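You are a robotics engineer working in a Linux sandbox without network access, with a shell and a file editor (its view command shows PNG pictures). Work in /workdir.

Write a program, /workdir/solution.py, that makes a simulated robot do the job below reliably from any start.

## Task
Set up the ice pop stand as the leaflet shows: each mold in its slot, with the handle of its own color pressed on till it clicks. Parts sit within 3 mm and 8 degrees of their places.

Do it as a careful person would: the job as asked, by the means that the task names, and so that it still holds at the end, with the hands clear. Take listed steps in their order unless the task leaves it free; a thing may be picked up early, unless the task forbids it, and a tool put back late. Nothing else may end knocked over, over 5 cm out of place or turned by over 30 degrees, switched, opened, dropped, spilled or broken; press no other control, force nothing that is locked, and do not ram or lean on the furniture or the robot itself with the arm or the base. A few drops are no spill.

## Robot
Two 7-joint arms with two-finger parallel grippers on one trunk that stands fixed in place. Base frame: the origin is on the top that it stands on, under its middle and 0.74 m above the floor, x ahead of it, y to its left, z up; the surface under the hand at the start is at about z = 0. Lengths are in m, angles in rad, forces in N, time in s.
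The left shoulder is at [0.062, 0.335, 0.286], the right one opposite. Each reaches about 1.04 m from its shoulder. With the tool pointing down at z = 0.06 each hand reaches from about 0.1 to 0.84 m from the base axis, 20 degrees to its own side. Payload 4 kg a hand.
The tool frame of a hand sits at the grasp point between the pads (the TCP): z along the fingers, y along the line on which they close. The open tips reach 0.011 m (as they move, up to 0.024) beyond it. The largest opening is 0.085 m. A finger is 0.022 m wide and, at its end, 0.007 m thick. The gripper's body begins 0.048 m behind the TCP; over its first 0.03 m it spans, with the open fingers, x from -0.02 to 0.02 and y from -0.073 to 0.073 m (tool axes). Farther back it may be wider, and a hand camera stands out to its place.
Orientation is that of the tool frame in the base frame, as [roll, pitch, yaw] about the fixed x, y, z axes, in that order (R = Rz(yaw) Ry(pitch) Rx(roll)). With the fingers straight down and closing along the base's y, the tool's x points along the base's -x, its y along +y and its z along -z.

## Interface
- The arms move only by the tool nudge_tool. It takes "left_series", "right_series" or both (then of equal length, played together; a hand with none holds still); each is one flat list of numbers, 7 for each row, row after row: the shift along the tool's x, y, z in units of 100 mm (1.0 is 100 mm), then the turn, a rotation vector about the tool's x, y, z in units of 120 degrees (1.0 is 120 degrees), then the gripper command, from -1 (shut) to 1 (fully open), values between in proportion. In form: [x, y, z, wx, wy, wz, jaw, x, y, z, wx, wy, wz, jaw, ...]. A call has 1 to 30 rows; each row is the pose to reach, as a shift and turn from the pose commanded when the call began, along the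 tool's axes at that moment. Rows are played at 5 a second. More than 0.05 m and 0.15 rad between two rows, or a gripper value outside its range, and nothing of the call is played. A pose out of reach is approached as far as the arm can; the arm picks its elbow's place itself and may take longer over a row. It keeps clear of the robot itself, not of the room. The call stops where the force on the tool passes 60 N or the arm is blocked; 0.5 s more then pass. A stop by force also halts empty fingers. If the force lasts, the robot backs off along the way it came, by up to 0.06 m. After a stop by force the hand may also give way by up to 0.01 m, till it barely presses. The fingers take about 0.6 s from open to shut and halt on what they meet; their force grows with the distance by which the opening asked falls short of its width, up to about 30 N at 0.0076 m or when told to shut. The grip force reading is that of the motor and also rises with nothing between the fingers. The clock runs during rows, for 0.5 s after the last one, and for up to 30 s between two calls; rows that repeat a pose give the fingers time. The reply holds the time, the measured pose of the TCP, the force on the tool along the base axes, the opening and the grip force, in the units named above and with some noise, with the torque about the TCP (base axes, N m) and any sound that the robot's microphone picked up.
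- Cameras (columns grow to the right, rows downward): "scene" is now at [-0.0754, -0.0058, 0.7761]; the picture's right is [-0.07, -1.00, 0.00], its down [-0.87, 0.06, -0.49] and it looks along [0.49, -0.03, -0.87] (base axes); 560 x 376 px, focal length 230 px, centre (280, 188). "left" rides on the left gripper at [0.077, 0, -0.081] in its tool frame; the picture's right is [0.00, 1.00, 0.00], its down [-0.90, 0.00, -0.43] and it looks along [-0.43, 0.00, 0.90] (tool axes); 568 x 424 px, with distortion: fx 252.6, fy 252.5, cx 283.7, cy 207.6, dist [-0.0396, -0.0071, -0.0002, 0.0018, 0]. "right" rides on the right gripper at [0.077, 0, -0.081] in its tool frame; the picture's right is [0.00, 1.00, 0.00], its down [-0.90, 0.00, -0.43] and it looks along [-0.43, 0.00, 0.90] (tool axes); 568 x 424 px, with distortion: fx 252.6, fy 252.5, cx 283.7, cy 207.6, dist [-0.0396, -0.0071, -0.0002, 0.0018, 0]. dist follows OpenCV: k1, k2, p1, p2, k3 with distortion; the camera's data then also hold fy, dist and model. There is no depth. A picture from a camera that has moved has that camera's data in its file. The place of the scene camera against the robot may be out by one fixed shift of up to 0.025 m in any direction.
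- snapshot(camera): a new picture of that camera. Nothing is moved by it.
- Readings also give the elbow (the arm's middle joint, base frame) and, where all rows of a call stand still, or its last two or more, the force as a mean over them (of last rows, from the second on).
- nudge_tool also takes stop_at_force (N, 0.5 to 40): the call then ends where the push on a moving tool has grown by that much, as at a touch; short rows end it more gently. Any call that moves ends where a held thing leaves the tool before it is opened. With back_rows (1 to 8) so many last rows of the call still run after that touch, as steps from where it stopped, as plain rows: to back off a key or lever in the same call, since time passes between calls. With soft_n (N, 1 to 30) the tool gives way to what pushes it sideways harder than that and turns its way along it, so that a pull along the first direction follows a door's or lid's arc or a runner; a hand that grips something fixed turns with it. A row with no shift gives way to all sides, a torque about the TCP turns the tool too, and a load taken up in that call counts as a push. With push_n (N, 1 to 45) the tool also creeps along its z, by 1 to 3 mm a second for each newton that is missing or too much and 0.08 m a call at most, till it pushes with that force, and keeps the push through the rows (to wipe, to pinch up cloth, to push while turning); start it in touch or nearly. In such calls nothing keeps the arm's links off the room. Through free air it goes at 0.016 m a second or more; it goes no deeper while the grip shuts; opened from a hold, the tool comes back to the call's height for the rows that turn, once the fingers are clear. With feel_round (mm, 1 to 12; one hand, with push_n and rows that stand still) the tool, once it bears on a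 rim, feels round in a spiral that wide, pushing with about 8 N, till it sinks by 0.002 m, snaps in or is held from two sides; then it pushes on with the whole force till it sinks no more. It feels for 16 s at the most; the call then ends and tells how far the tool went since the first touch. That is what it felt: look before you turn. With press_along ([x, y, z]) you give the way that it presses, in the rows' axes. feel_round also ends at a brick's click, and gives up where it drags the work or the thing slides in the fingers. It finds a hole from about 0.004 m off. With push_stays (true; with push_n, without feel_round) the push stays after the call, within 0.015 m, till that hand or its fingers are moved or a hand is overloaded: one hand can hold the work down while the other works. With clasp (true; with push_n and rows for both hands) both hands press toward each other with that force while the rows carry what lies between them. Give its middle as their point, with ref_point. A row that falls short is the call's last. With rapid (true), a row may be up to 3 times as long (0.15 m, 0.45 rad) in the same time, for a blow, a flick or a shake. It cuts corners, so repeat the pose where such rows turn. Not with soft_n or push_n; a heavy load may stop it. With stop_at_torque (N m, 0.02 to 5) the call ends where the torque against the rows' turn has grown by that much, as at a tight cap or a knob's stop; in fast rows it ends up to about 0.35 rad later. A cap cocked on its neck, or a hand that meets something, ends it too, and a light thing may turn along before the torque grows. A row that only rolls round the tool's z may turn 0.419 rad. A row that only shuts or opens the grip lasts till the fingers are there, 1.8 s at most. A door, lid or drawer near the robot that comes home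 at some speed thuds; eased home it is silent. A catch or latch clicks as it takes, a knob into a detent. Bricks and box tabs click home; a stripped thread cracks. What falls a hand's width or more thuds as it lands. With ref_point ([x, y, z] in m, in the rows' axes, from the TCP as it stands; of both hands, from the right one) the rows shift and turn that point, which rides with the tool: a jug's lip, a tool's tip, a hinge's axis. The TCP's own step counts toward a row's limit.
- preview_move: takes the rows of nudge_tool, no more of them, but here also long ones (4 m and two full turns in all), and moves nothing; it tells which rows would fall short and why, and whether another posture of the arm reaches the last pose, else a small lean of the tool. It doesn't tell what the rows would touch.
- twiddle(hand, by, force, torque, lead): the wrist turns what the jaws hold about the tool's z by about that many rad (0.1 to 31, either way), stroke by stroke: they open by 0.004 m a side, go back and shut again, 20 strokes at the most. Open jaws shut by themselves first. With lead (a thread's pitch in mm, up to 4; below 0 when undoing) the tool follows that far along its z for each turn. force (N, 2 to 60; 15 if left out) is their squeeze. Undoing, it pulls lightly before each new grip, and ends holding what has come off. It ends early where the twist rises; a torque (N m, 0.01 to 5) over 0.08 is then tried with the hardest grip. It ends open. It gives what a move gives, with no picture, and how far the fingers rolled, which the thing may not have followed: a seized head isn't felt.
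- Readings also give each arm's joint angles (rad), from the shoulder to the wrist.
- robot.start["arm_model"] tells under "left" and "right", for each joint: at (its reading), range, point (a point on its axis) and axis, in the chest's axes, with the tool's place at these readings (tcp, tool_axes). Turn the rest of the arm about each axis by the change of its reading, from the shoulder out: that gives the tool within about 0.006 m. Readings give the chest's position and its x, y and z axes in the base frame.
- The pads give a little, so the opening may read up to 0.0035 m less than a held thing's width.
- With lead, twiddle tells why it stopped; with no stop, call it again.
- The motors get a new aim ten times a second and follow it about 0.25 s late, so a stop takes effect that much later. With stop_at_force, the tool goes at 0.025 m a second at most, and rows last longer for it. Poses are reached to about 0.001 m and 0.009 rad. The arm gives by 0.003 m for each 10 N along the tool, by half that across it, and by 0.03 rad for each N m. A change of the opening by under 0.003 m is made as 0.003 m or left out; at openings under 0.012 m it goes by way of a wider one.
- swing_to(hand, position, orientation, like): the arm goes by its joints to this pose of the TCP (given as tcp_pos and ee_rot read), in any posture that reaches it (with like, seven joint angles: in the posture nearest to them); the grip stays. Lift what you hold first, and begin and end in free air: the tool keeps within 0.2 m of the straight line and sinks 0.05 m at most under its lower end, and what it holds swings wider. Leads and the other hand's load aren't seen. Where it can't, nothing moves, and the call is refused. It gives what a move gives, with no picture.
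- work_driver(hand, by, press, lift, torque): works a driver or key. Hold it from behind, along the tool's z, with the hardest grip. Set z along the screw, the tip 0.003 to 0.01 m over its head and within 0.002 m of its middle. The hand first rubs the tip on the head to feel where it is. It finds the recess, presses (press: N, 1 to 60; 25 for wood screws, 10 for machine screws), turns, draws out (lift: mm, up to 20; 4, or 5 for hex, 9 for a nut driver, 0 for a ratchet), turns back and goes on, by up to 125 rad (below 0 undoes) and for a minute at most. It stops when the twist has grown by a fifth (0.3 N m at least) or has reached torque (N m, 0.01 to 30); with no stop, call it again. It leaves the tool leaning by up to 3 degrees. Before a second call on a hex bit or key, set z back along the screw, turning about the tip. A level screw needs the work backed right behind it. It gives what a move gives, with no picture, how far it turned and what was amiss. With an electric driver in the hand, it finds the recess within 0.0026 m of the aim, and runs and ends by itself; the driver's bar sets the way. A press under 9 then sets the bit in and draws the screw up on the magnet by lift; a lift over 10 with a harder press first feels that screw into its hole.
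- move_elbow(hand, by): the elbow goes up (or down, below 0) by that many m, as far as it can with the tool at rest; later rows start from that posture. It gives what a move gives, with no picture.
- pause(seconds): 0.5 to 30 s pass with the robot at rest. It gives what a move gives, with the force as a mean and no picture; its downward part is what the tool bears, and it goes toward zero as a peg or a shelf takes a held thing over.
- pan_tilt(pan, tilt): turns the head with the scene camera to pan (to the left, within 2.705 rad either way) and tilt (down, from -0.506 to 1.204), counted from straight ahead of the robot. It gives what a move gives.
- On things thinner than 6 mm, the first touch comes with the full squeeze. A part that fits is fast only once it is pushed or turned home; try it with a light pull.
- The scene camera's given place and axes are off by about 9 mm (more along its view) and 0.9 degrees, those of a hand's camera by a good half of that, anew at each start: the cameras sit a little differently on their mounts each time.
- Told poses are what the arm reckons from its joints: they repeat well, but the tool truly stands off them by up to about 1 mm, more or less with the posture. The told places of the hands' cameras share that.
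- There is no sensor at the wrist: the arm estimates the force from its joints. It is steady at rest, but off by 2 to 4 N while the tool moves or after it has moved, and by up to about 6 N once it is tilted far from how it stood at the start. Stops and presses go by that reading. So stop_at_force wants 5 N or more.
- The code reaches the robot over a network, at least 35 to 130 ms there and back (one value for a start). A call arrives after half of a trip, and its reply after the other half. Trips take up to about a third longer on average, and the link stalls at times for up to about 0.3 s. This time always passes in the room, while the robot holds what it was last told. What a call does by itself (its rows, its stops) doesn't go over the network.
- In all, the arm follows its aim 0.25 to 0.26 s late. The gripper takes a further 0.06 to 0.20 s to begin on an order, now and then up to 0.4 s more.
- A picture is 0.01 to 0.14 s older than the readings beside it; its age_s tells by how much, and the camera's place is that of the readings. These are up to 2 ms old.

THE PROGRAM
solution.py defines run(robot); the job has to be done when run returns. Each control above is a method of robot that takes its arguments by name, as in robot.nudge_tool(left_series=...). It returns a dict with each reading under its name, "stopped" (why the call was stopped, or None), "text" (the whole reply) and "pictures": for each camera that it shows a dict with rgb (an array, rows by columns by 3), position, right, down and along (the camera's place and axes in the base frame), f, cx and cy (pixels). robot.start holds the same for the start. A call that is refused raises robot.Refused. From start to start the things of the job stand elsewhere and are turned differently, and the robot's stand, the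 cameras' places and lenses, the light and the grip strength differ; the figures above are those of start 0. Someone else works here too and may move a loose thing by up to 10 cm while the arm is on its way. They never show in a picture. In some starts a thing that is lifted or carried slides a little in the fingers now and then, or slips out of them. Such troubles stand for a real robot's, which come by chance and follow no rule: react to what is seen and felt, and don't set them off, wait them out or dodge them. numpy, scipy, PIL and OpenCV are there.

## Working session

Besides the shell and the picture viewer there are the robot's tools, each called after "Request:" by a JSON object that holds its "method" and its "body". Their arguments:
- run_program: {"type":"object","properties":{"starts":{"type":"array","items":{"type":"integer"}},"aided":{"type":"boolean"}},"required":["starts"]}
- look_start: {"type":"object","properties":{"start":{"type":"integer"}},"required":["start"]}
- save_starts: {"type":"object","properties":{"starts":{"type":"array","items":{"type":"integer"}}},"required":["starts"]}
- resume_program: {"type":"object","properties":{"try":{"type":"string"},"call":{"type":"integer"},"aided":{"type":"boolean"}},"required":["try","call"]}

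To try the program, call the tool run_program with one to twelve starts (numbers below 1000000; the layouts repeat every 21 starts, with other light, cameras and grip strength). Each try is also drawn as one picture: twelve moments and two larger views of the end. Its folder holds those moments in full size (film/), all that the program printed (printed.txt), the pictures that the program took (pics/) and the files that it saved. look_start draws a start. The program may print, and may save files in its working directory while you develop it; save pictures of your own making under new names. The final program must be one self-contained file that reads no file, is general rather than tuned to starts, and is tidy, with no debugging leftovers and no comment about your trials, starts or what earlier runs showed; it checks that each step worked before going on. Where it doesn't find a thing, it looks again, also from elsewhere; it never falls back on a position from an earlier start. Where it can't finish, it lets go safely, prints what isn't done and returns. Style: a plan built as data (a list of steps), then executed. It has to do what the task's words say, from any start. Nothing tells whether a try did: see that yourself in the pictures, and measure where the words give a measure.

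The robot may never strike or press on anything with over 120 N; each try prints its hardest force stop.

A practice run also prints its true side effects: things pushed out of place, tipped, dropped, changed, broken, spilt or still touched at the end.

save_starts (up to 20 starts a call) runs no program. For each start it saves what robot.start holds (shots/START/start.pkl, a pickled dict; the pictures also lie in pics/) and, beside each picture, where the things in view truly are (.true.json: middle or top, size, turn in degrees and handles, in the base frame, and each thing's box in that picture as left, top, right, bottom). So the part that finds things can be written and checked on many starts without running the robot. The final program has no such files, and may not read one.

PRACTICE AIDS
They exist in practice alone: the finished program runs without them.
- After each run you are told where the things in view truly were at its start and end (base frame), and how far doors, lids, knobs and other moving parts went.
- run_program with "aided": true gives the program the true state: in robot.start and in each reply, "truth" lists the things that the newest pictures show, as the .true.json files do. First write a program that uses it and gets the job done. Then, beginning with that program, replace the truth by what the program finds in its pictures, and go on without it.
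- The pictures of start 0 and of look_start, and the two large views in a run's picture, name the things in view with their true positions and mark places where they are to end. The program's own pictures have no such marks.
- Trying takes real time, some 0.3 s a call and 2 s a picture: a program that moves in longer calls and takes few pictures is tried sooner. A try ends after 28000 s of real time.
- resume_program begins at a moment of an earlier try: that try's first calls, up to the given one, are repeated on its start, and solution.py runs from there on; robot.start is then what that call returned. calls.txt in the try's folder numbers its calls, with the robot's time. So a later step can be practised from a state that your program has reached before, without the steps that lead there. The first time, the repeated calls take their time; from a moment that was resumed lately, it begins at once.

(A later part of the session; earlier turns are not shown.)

```bash
cd /workdir; cat > lib0.py <<'EOF'
import pickle, numpy as np
from scipy.spatial.transform import Rotation as Rot
def T_(R=None,p=(0,0,0)):
    T=np.eye(4)
    if R is not None: T[:3,:3]=R
    T[:3,3]=p; return T
def pose(r,h): return T_(Rot.from_euler('xyz', r[h+'_ee_rot']).as_matrix(), r[h+'_tcp_pos'])
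DOWN=np.diag([-1.,1,-1])
def rz(d): return Rot.from_euler('z',d,degrees=True).as_matrix()
def ry(d): return Rot.from_euler('y',d,degrees=True).as_matrix()
def rx(d): return Rot.from_euler('x',d,degrees=True).as_matrix()
CAM=np.array([0.077,0,-0.081]); ALONG=np.array([-0.4327,0,0.9015])
def view(target,dist,yaw=0,pitch=0,roll=0):
    R=rz(yaw)@rx(roll)@ry(pitch)@DOWN
    return T_(R,np.array(target)-dist*R@ALONG-R@CAM)
class Bot:
    def __init__(s,robot):
        s.robot=robot; s.r=robot.start; s.cmd={h:pose(s.r,h) for h in('left','right')}; s.jaw={'left':1,'right':1}; s.log=[]
    def move(s,h,T,step=0.03,jaw=None,hold=1,**kw):
        if jaw is not None: s.jaw[h]=jaw
        A=s.cmd[h]; D=np.linalg.inv(A)@T; w=Rot.from_matrix(D[:3,:3]).as_rotvec()
        n=int(max(1,np.ceil(np.linalg.norm(D[:3,3])/step),np.ceil(np.linalg.norm(w)/0.14)))
        if n>28:
            s.move(h,A@T_(Rot.from_rotvec(w/2).as_matrix(),D[:3,3]/2),step,hold=0); return s.move(h,T,step,hold=hold,**kw)
        rows=[]
        for k in list(range(1,n+1))+[n]*hold: rows+=list(D[:3,3]*k/n/0.1)+list(w*k/n/np.radians(120))+[s.jaw[h]]
        s.r=s.robot.nudge_tool(**{h+'_series':[float(x) for x in rows]},**kw)
        s.cmd[h]=T if not s.r['stopped'] else pose(s.r,h)
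        E=np.linalg.inv(T)@pose(s.r,h)
        if s.r['stopped'] or np.linalg.norm(E[:3,3])>0.003: print('move',h,s.r['stopped'],E[:3,3].round(4), s.r['text'][:200].split('\n')[0]); s.cmd[h]=pose(s.r,h)
        return s.r
    def swing(s,h,T,**kw):
        s.r=s.robot.swing_to(hand=h,position=T[:3,3].tolist(),orientation=Rot.from_matrix(T[:3,:3]).as_euler('xyz').tolist(),**kw); s.cmd[h]=T
    def snap(s,c,tag=''):
        r=s.robot.snapshot(camera=c); p=dict(r['pictures'][c]); p['tag']=tag; p['cam']=c; p['truth']=r.get('truth')
        p['read']={k:v for k,v in s.r.items() if k not in('pictures','truth','arm_model')}
        s.log.append(p); return p
    def save(s): pickle.dump(s.log,open('log.pkl','wb'))
EOF
cat > solution.py <<'EOF'
import sys; sys.path.insert(0,'/workdir')
from lib0 import *
def run(robot):
    b=Bot(robot)
    try: go(b,robot)
    finally: b.save()
def go(b,robot):
    for pan,tilt in ((-1.2,0.6),(1.2,0.6),(0,0.5),(-2.4,0.7),(0,1.2)):
        robot.pan_tilt(pan=pan,tilt=tilt); b.snap('scene','room')
    st=[0.315,-0.063,0.048]
    for h,other,park in (('left','right',[0.42,-0.4,0.3]),('right','left',[0.4,0.3,0.3])):
        b.move(other,T_(DOWN,park))
        if h=='left':
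            b.move(h,view([0.338,0.145,0.05],0.25)); b.snap(h,'mold')
            for yaw,pitch,roll,d in ((0,0,0,0.18),(20,25,0,0.2),(60,0,0,0.18),(60,-20,0,0.17),(110,-20,0,0.17),(110,10,0,0.19),(20,-30,0,0.17)):
                b.move(h,view([0.338,0.145,0.06],d+0.02,yaw,pitch,roll)); b.snap(h,'mold')
        b.move(h,view(st,0.25)); b.snap(h,'stand')
        for yaw,pitch,roll,d in ((0,0,0,0.16),(0,25,0,0.17),(60,0,0,0.2),(120,0,0,0.17),(180,0,0,0.2),(90,10,0,0.25),(0,-25,0,0.2),(0,0,20,0.2),(0,0,-20,0.2)):
            if h=='right': yaw=-yaw
            else: yaw=yaw
            b.move(h,view(st,d,yaw,pitch,roll)); b.snap(h,'stand')
        b.move(h,view(st,0.25))
        if h=='right':
            c=[0.303,-0.298,0.023]
            b.move(h,view(c,0.25)); b.snap(h,'handle')
            for yaw,pitch,roll,d in ((0,0,0,0.15),(0,25,0,0.16),(-60,0,0,0.15),(-60,-25,0,0.14),(-110,-25,0,0.14),(-150,-25,0,0.14),(-150,10,0,0.16),(-60,10,0,0.16),(20,-25,0,0.14)):
                b.move(h,view(c,d,yaw,pitch,roll)); b.snap(h,'handle')
            b.move(h,T_(DOWN,[0.35,-0.3,0.25]))
            for j in (1,0.5,0,-0.3,-0.6,-1):
                b.move(h,b.cmd[h],jaw=j); b.snap(h,'jaw')
EOF
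```

```text
(no output)
```

Request:
{"method": "run_program", "body": {"starts": [0], "aided": true}}

```text
start 0: the program ran to its end; ended at 122 s after 103 calls; force stops 0; side effects: none; picture: runs/004_start0/film.png
truly, at the start (base frame, m): ice pop mold middle [0.372, 0.31, 0.045], turned -90.0 degrees; ice pop mold middle [0.17, 0.28, 0.041], turned -159.0 degrees; ice pop mold middle [0.338, 0.145, 0.045], turned 111.0 degrees; ice pop mold middle [0.191, 0.126, 0.041], turned 122.0 degrees; ice pop mold middle [0.253, 0.401, 0.041], turned 64.0 degrees; ice pop mold middle [0.338, 0.22, 0.045], turned 134.0 degrees; ice pop handle middle [0.347, -0.471, 0.023], turned -178.0 degrees; ice pop handle middle [0.273, -0.496, 0.019], turned 9.0 degrees; ice pop handle middle [0.303, -0.298, 0.023], turned 114.0 degrees; ice pop handle middle [0.423, -0.49, 0.019], turned 86.0 degrees; ice pop handle middle [0.41, -0.166, 0.019], turned -20.0 degrees; ice pop handle middle [0.203, -0.411, 0.014], turned 108.0 degrees; parts tray middle [0.33, -0.348, 0.018], turned -90.0 degrees; leaflet middle [0.579, -0.034, 0.133], turned -92.0 degrees; ice pop stand middle [0.315, -0.063, 0.024], turned -90.0 degrees; parts tray middle [0.33, 0.222, 0.007], turned -90.0 degrees
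truly, at the end (base frame, m): ice pop mold middle [0.372, 0.31, 0.045], turned -90.0 degrees; ice pop mold middle [0.17, 0.28, 0.041], turned -159.0 degrees; ice pop mold middle [0.338, 0.145, 0.045], turned 111.0 degrees; ice pop mold middle [0.191, 0.126, 0.041], turned 122.0 degrees; ice pop mold middle [0.253, 0.401, 0.041], turned 64.0 degrees; ice pop mold middle [0.338, 0.22, 0.045], turned 134.0 degrees; ice pop handle middle [0.347, -0.471, 0.023], turned -178.0 degrees; ice pop handle middle [0.273, -0.496, 0.019], turned 9.0 degrees; ice pop handle middle [0.303, -0.298, 0.023], turned 114.0 degrees; ice pop handle middle [0.423, -0.49, 0.019], turned 86.0 degrees; ice pop handle middle [0.41, -0.166, 0.019], turned -20.0 degrees; ice pop handle middle [0.203, -0.411, 0.014], turned 108.0 degrees; parts tray middle [0.33, -0.348, 0.018], turned -90.0 degrees; parts tray middle [0.33, 0.222, 0.007], turned -90.0 degrees; ice pop stand middle [0.315, -0.063, 0.024], turned -90.0 degrees; leaflet middle [0.579, -0.034, 0.133], turned -92.0 degrees
move right None [0.0033 0.0007 0.0022] clock: 106.4
move right None [-0.0082 -0.0108 -0.0047] clock: 111.6
```

```bash
cd /workdir; cat > sheet.py <<'EOF'
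import sys,pickle,numpy as np,cv2
def sheet(ims,out,cols=3,scale=1.0,labels=None):
    ims=[np.ascontiguousarray(i) for i in ims]
    H=max(i.shape[0] for i in ims); W=max(i.shape[1] for i in ims)
    rows=(len(ims)+cols-1)//cols
    g=np.zeros((rows*H,cols*W,3),np.uint8)
    for k,i in enumerate(ims):
        i=i.copy(); cv2.putText(i,str(labels[k] if labels else k),(4,16),0,0.55,(0,255,255),1)
        g[k//cols*H:k//cols*H+i.shape[0],k%cols*W:k%cols*W+i.shape[1]]=i
    if scale!=1: g=cv2.resize(g,None,fx=scale,fy=scale,interpolation=cv2.INTER_AREA if scale<1 else cv2.INTER_CUBIC)
    cv2.imwrite(out,g[...,::-1])
if __name__=='__main__':
    L=pickle.load(open(sys.argv[1]+'/log.pkl','rb'))
    idx=[i for i,p in enumerate(L) if p['tag']==sys.argv[2]]
    sheet([L[i]['rgb'] for i in idx],'v/'+sys.argv[2]+'.png',labels=idx,cols=int(sys.argv[3]) if len(sys.argv)>3 else 3, scale=float(sys.argv[4]) if len(sys.argv)>4 else 1)
EOF
for t in room mold handle jaw; do python3 sheet.py runs/004_start0 $t; done; python3 sheet.py runs/004_start0 stand 5 0.6
```

```text
(no output)
```

View /workdir/v/room.png

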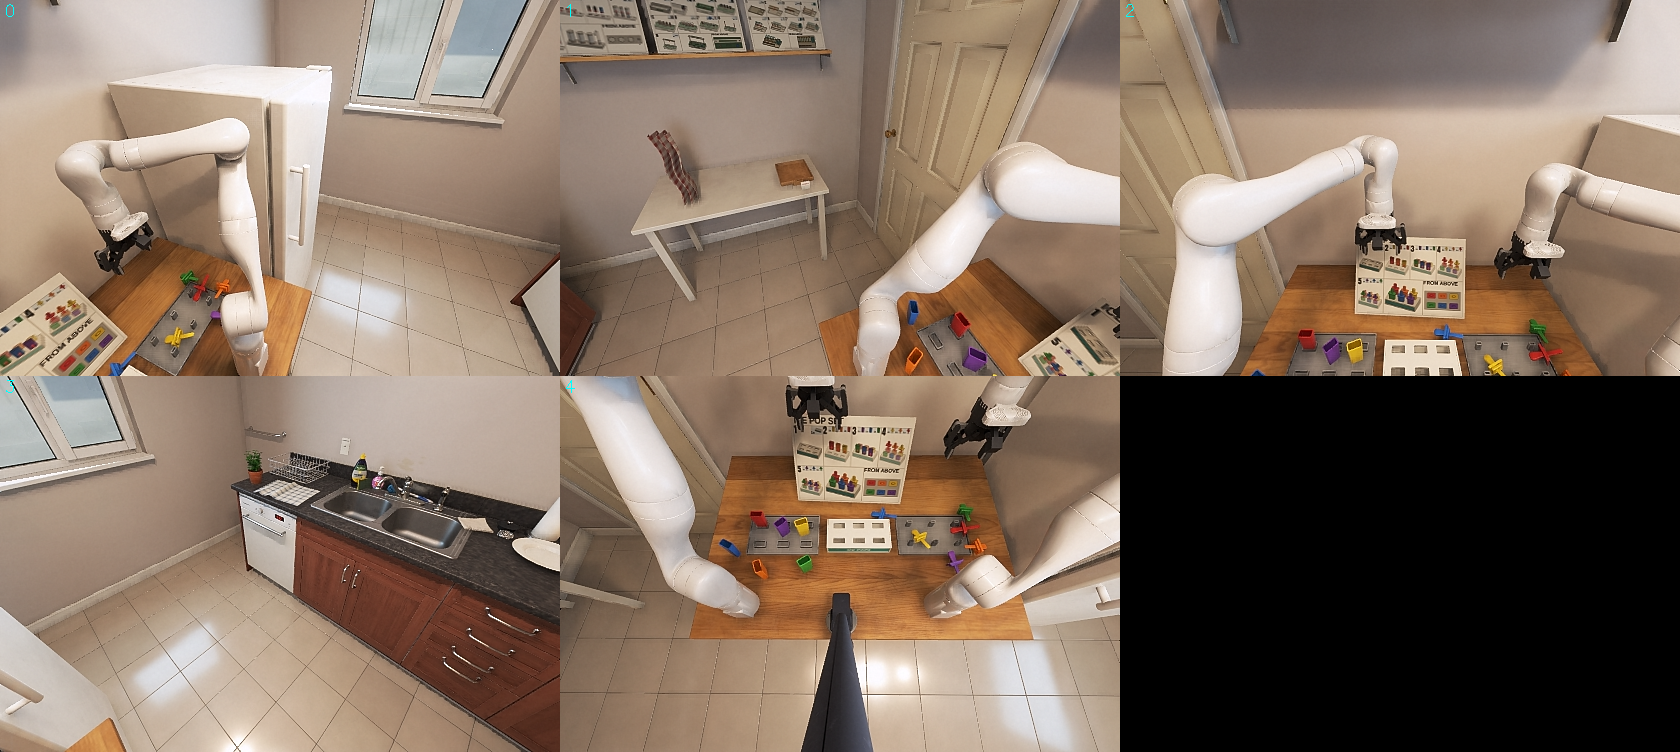

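View /workdir/v/mold.png

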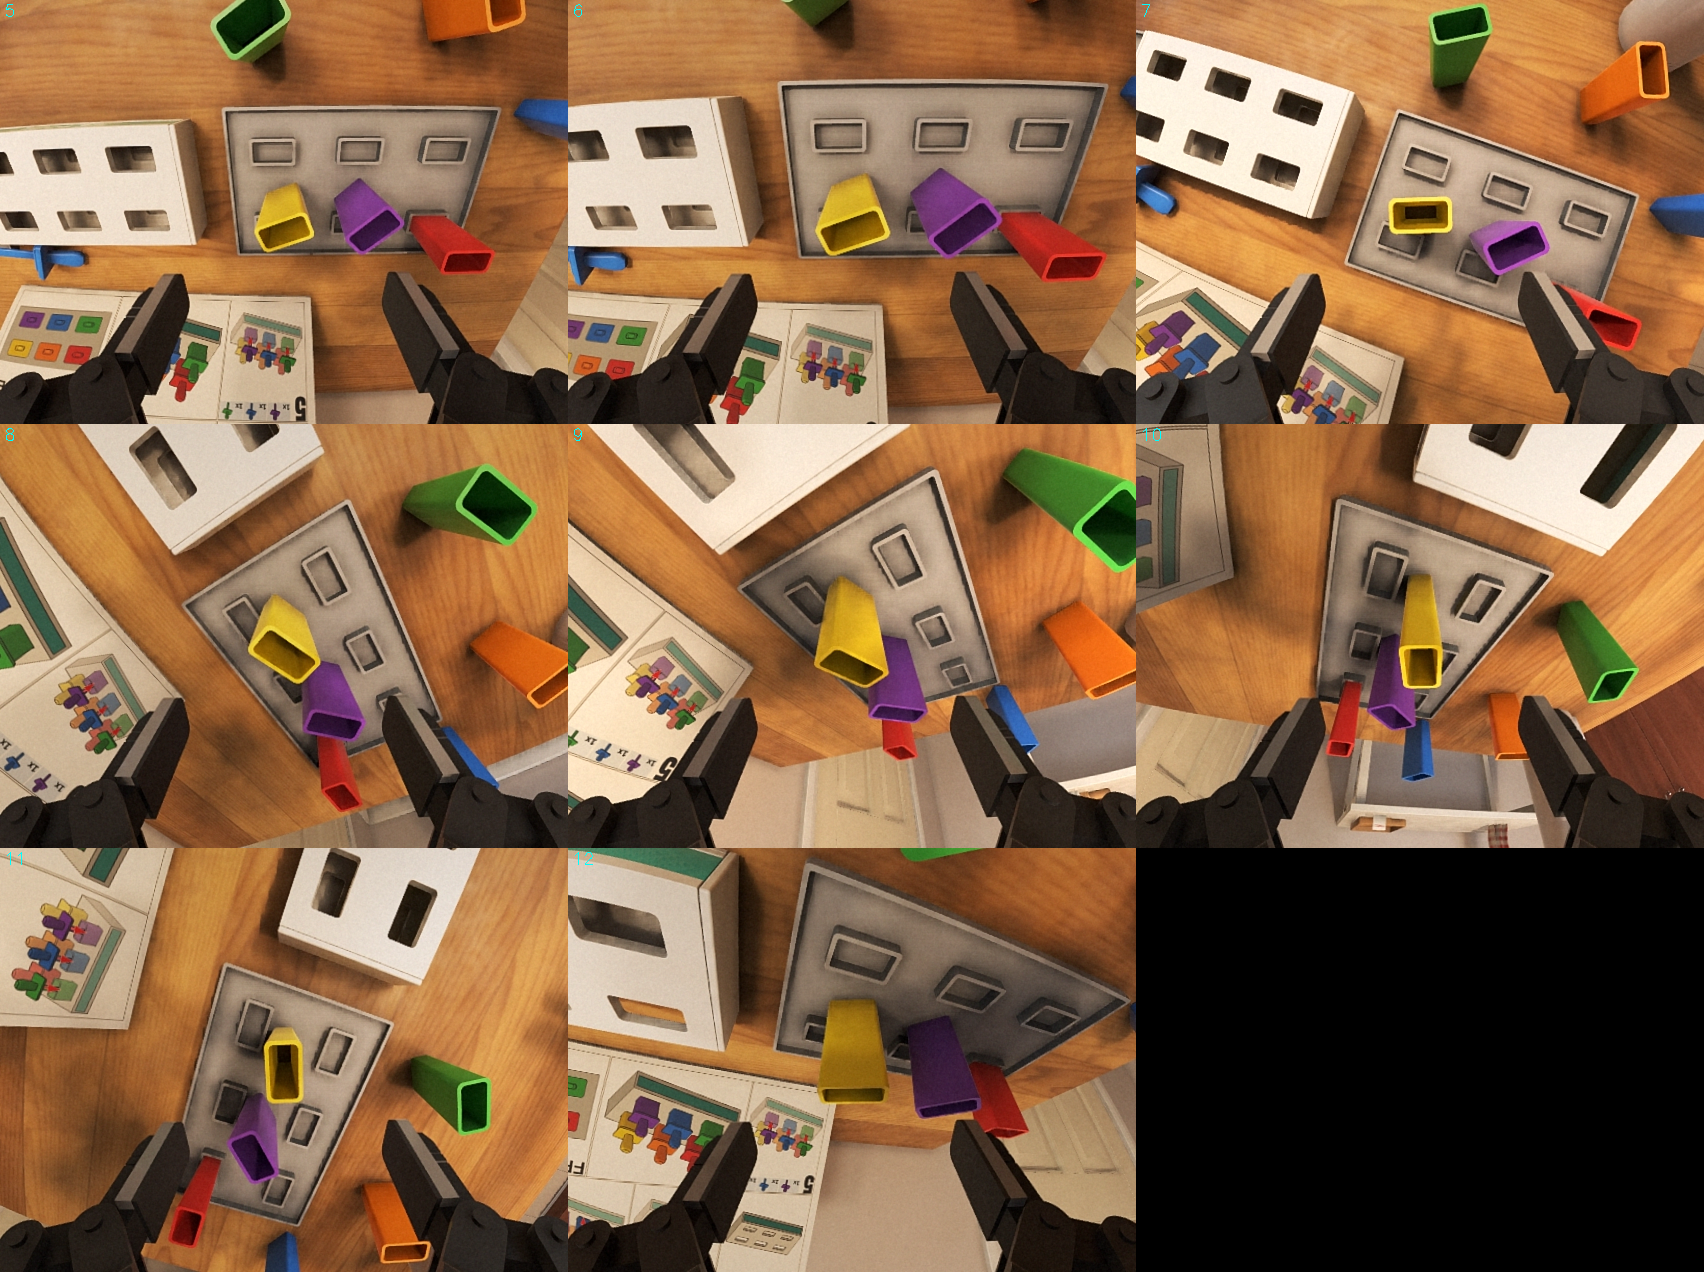

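View /workdir/v/handle.png

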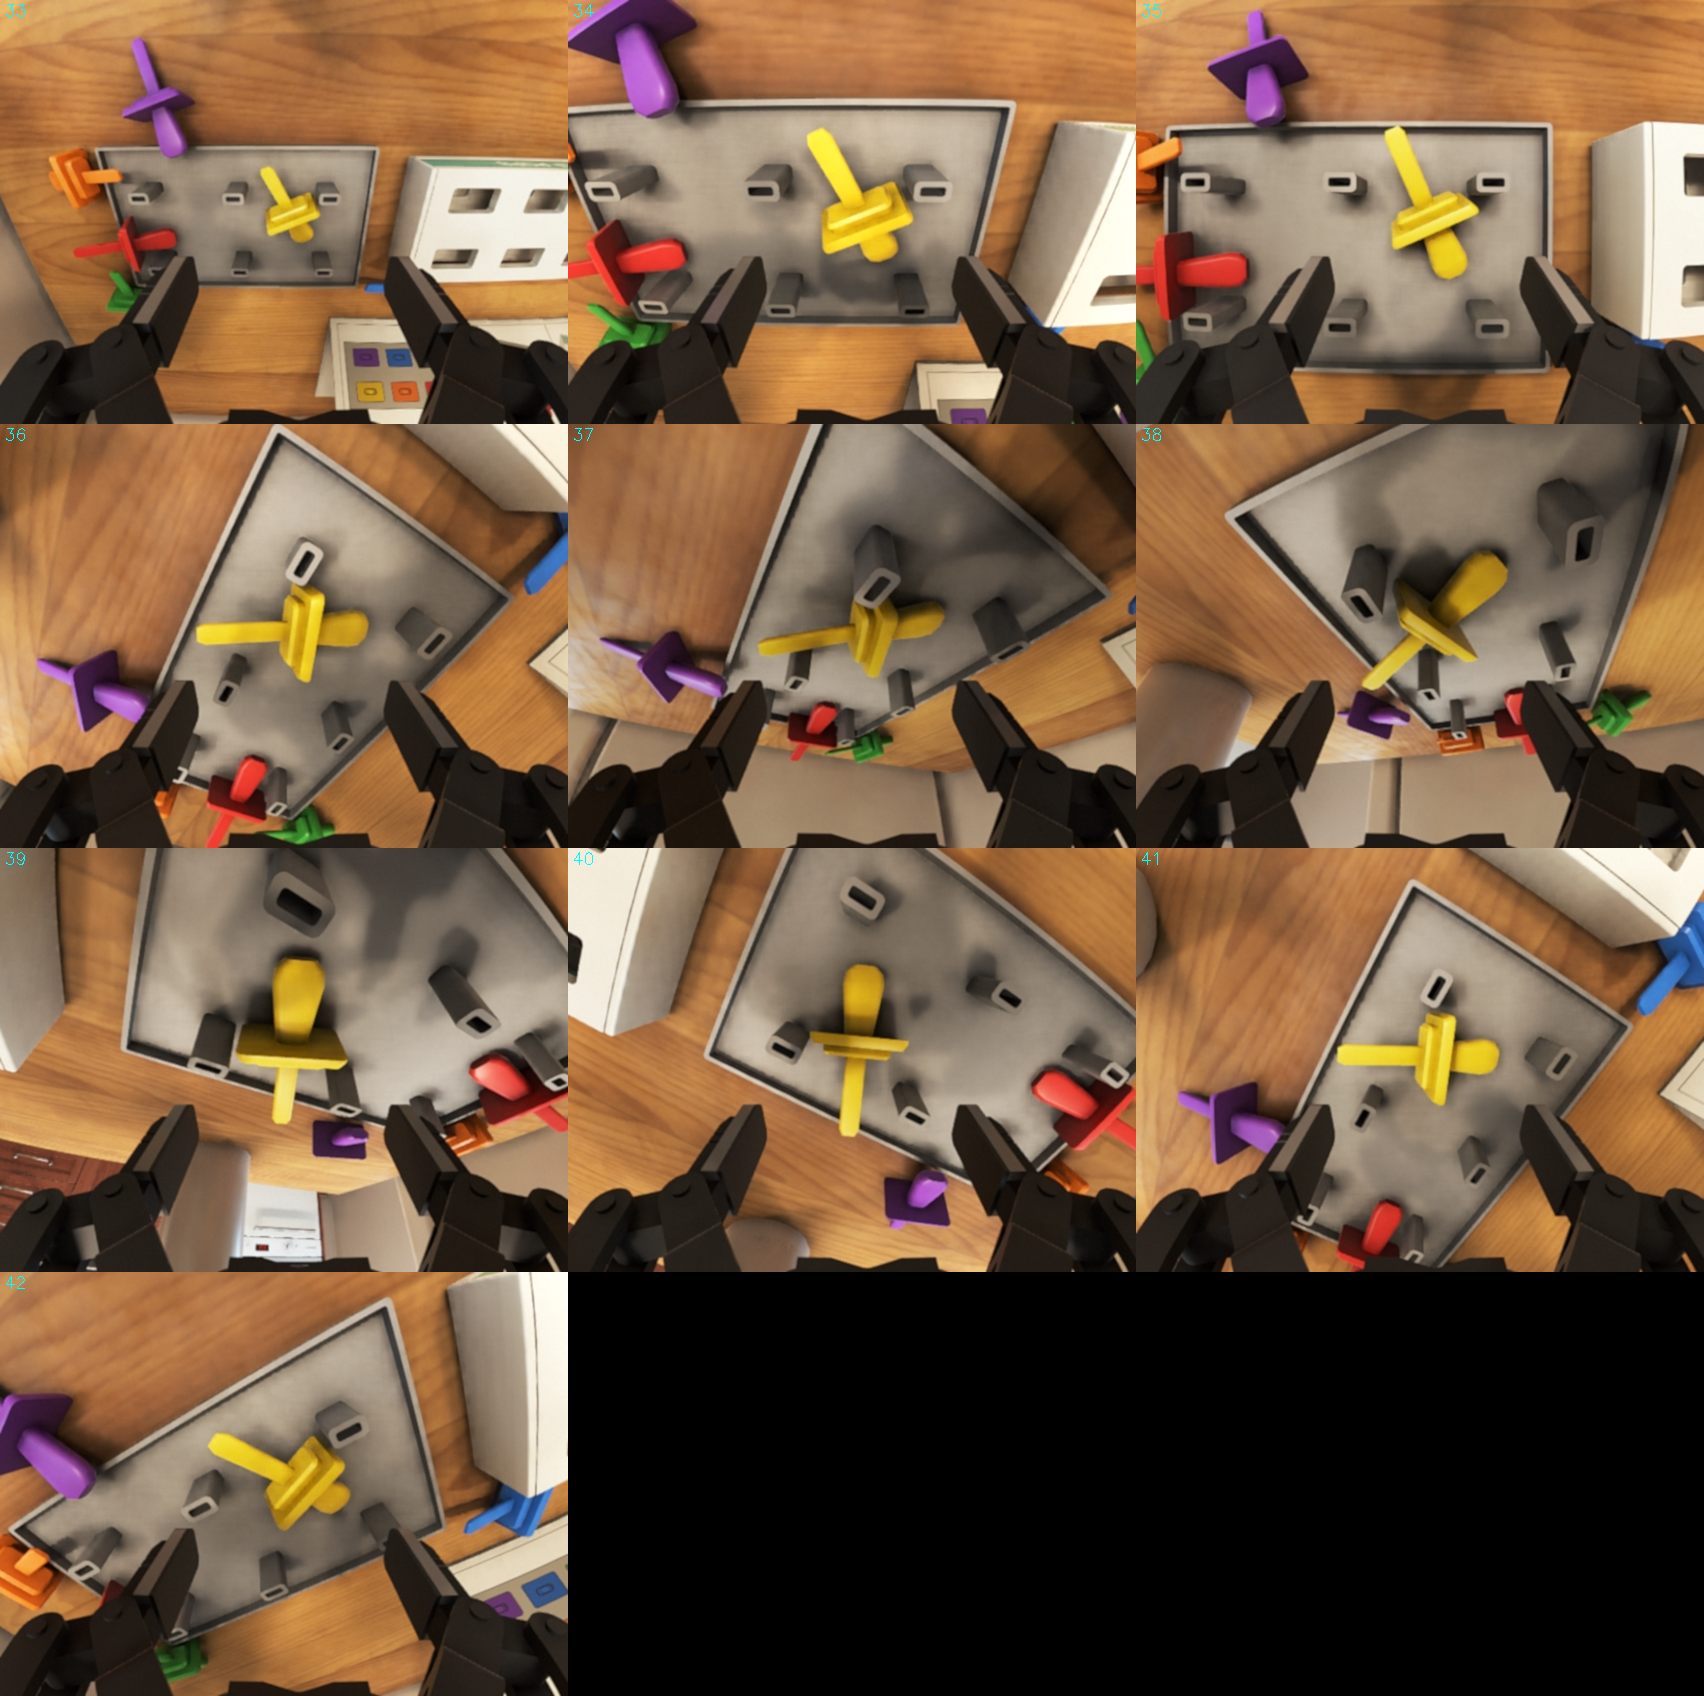

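View /workdir/v/stand.png

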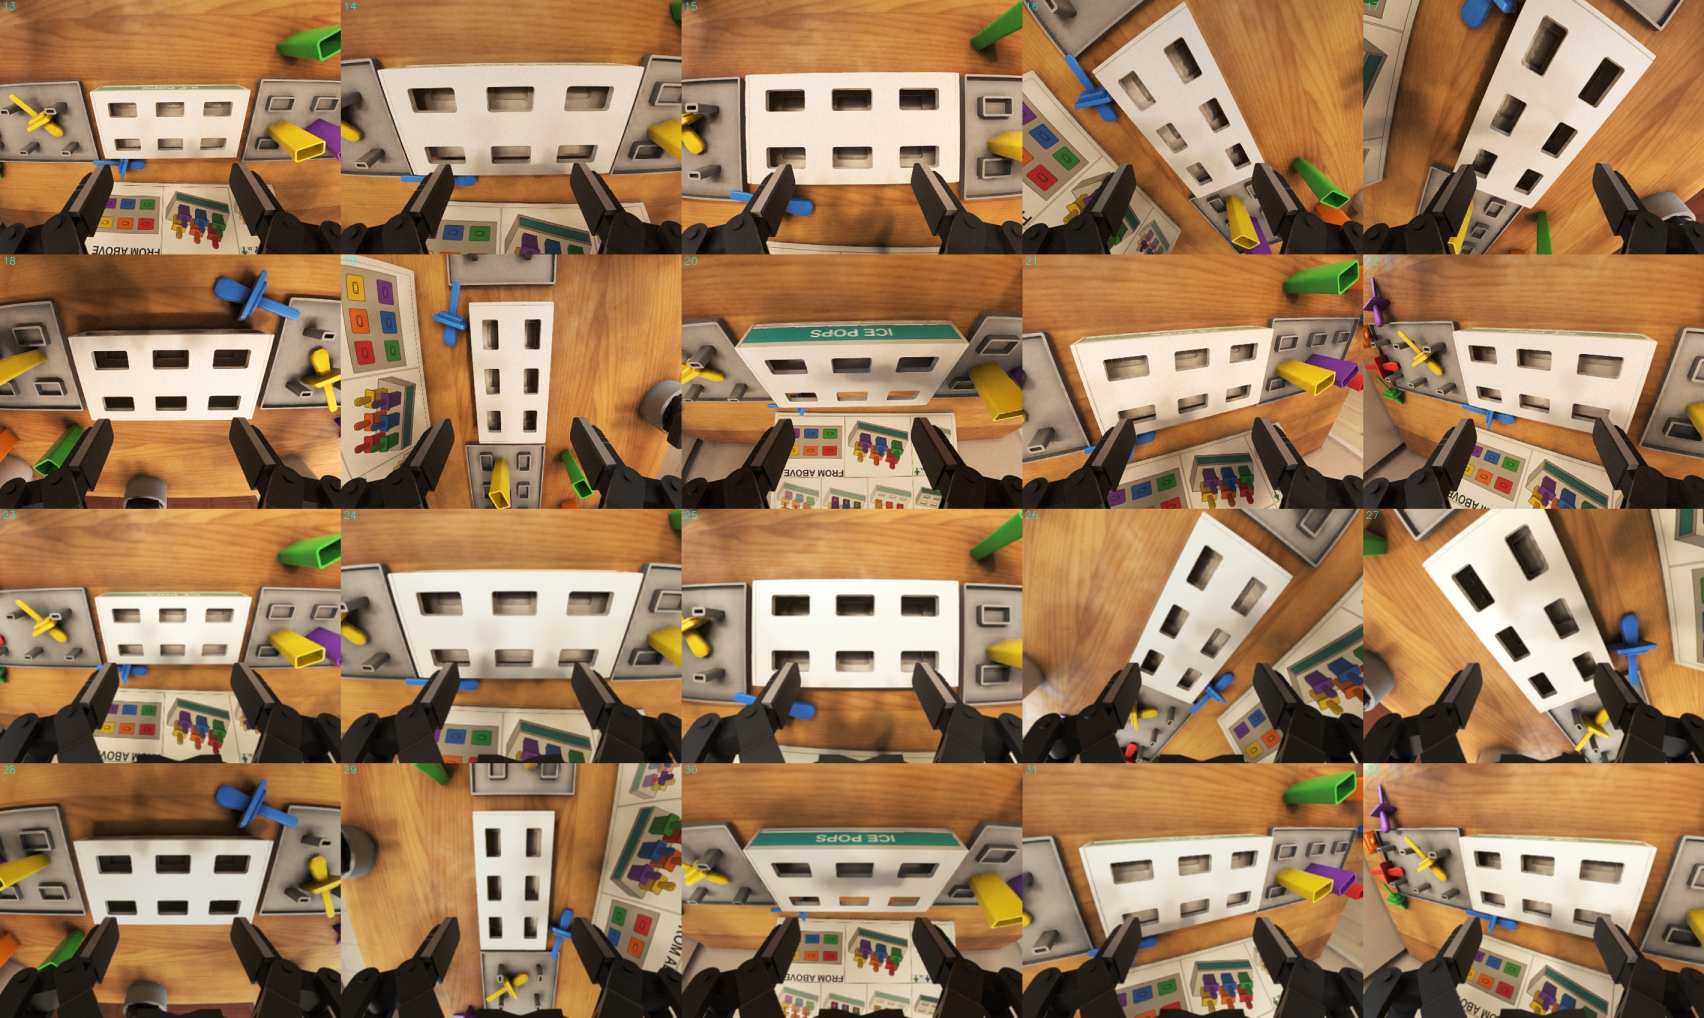

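```bash
cd /workdir; python3 -c "
import pickle,cv2,numpy as np
L=pickle.load(open('runs/004_start0/log.pkl','rb'))
def z(i,x0,y0,w,h,s): return cv2.resize(L[i]['rgb'][y0:y0+h,x0:x0+w],None,fx=s,fy=s,interpolation=cv2.INTER_CUBIC)
g=np.vstack([np.hstack([z(15,100,110,200,130,4),z(14,80,100,200,130,4)]),np.hstack([z(9,20,0,200,130,4),z(12,0,20,200,130,4)])])
cv2.imwrite('v/a.png',g[...,::-1])
g=np.vstack([np.hstack([z(36,185,140,200,130,4),z(37,185,140,200,130,4)]),np.hstack([z(40,195,110,200,190,4),z(39,195,100,200,190,4)])])
cv2.imwrite('v/b.png',g[...,::-1])
"; python3 sheet.py runs/004_start0 jaw 3 0.8
```

```text
(no output)
```

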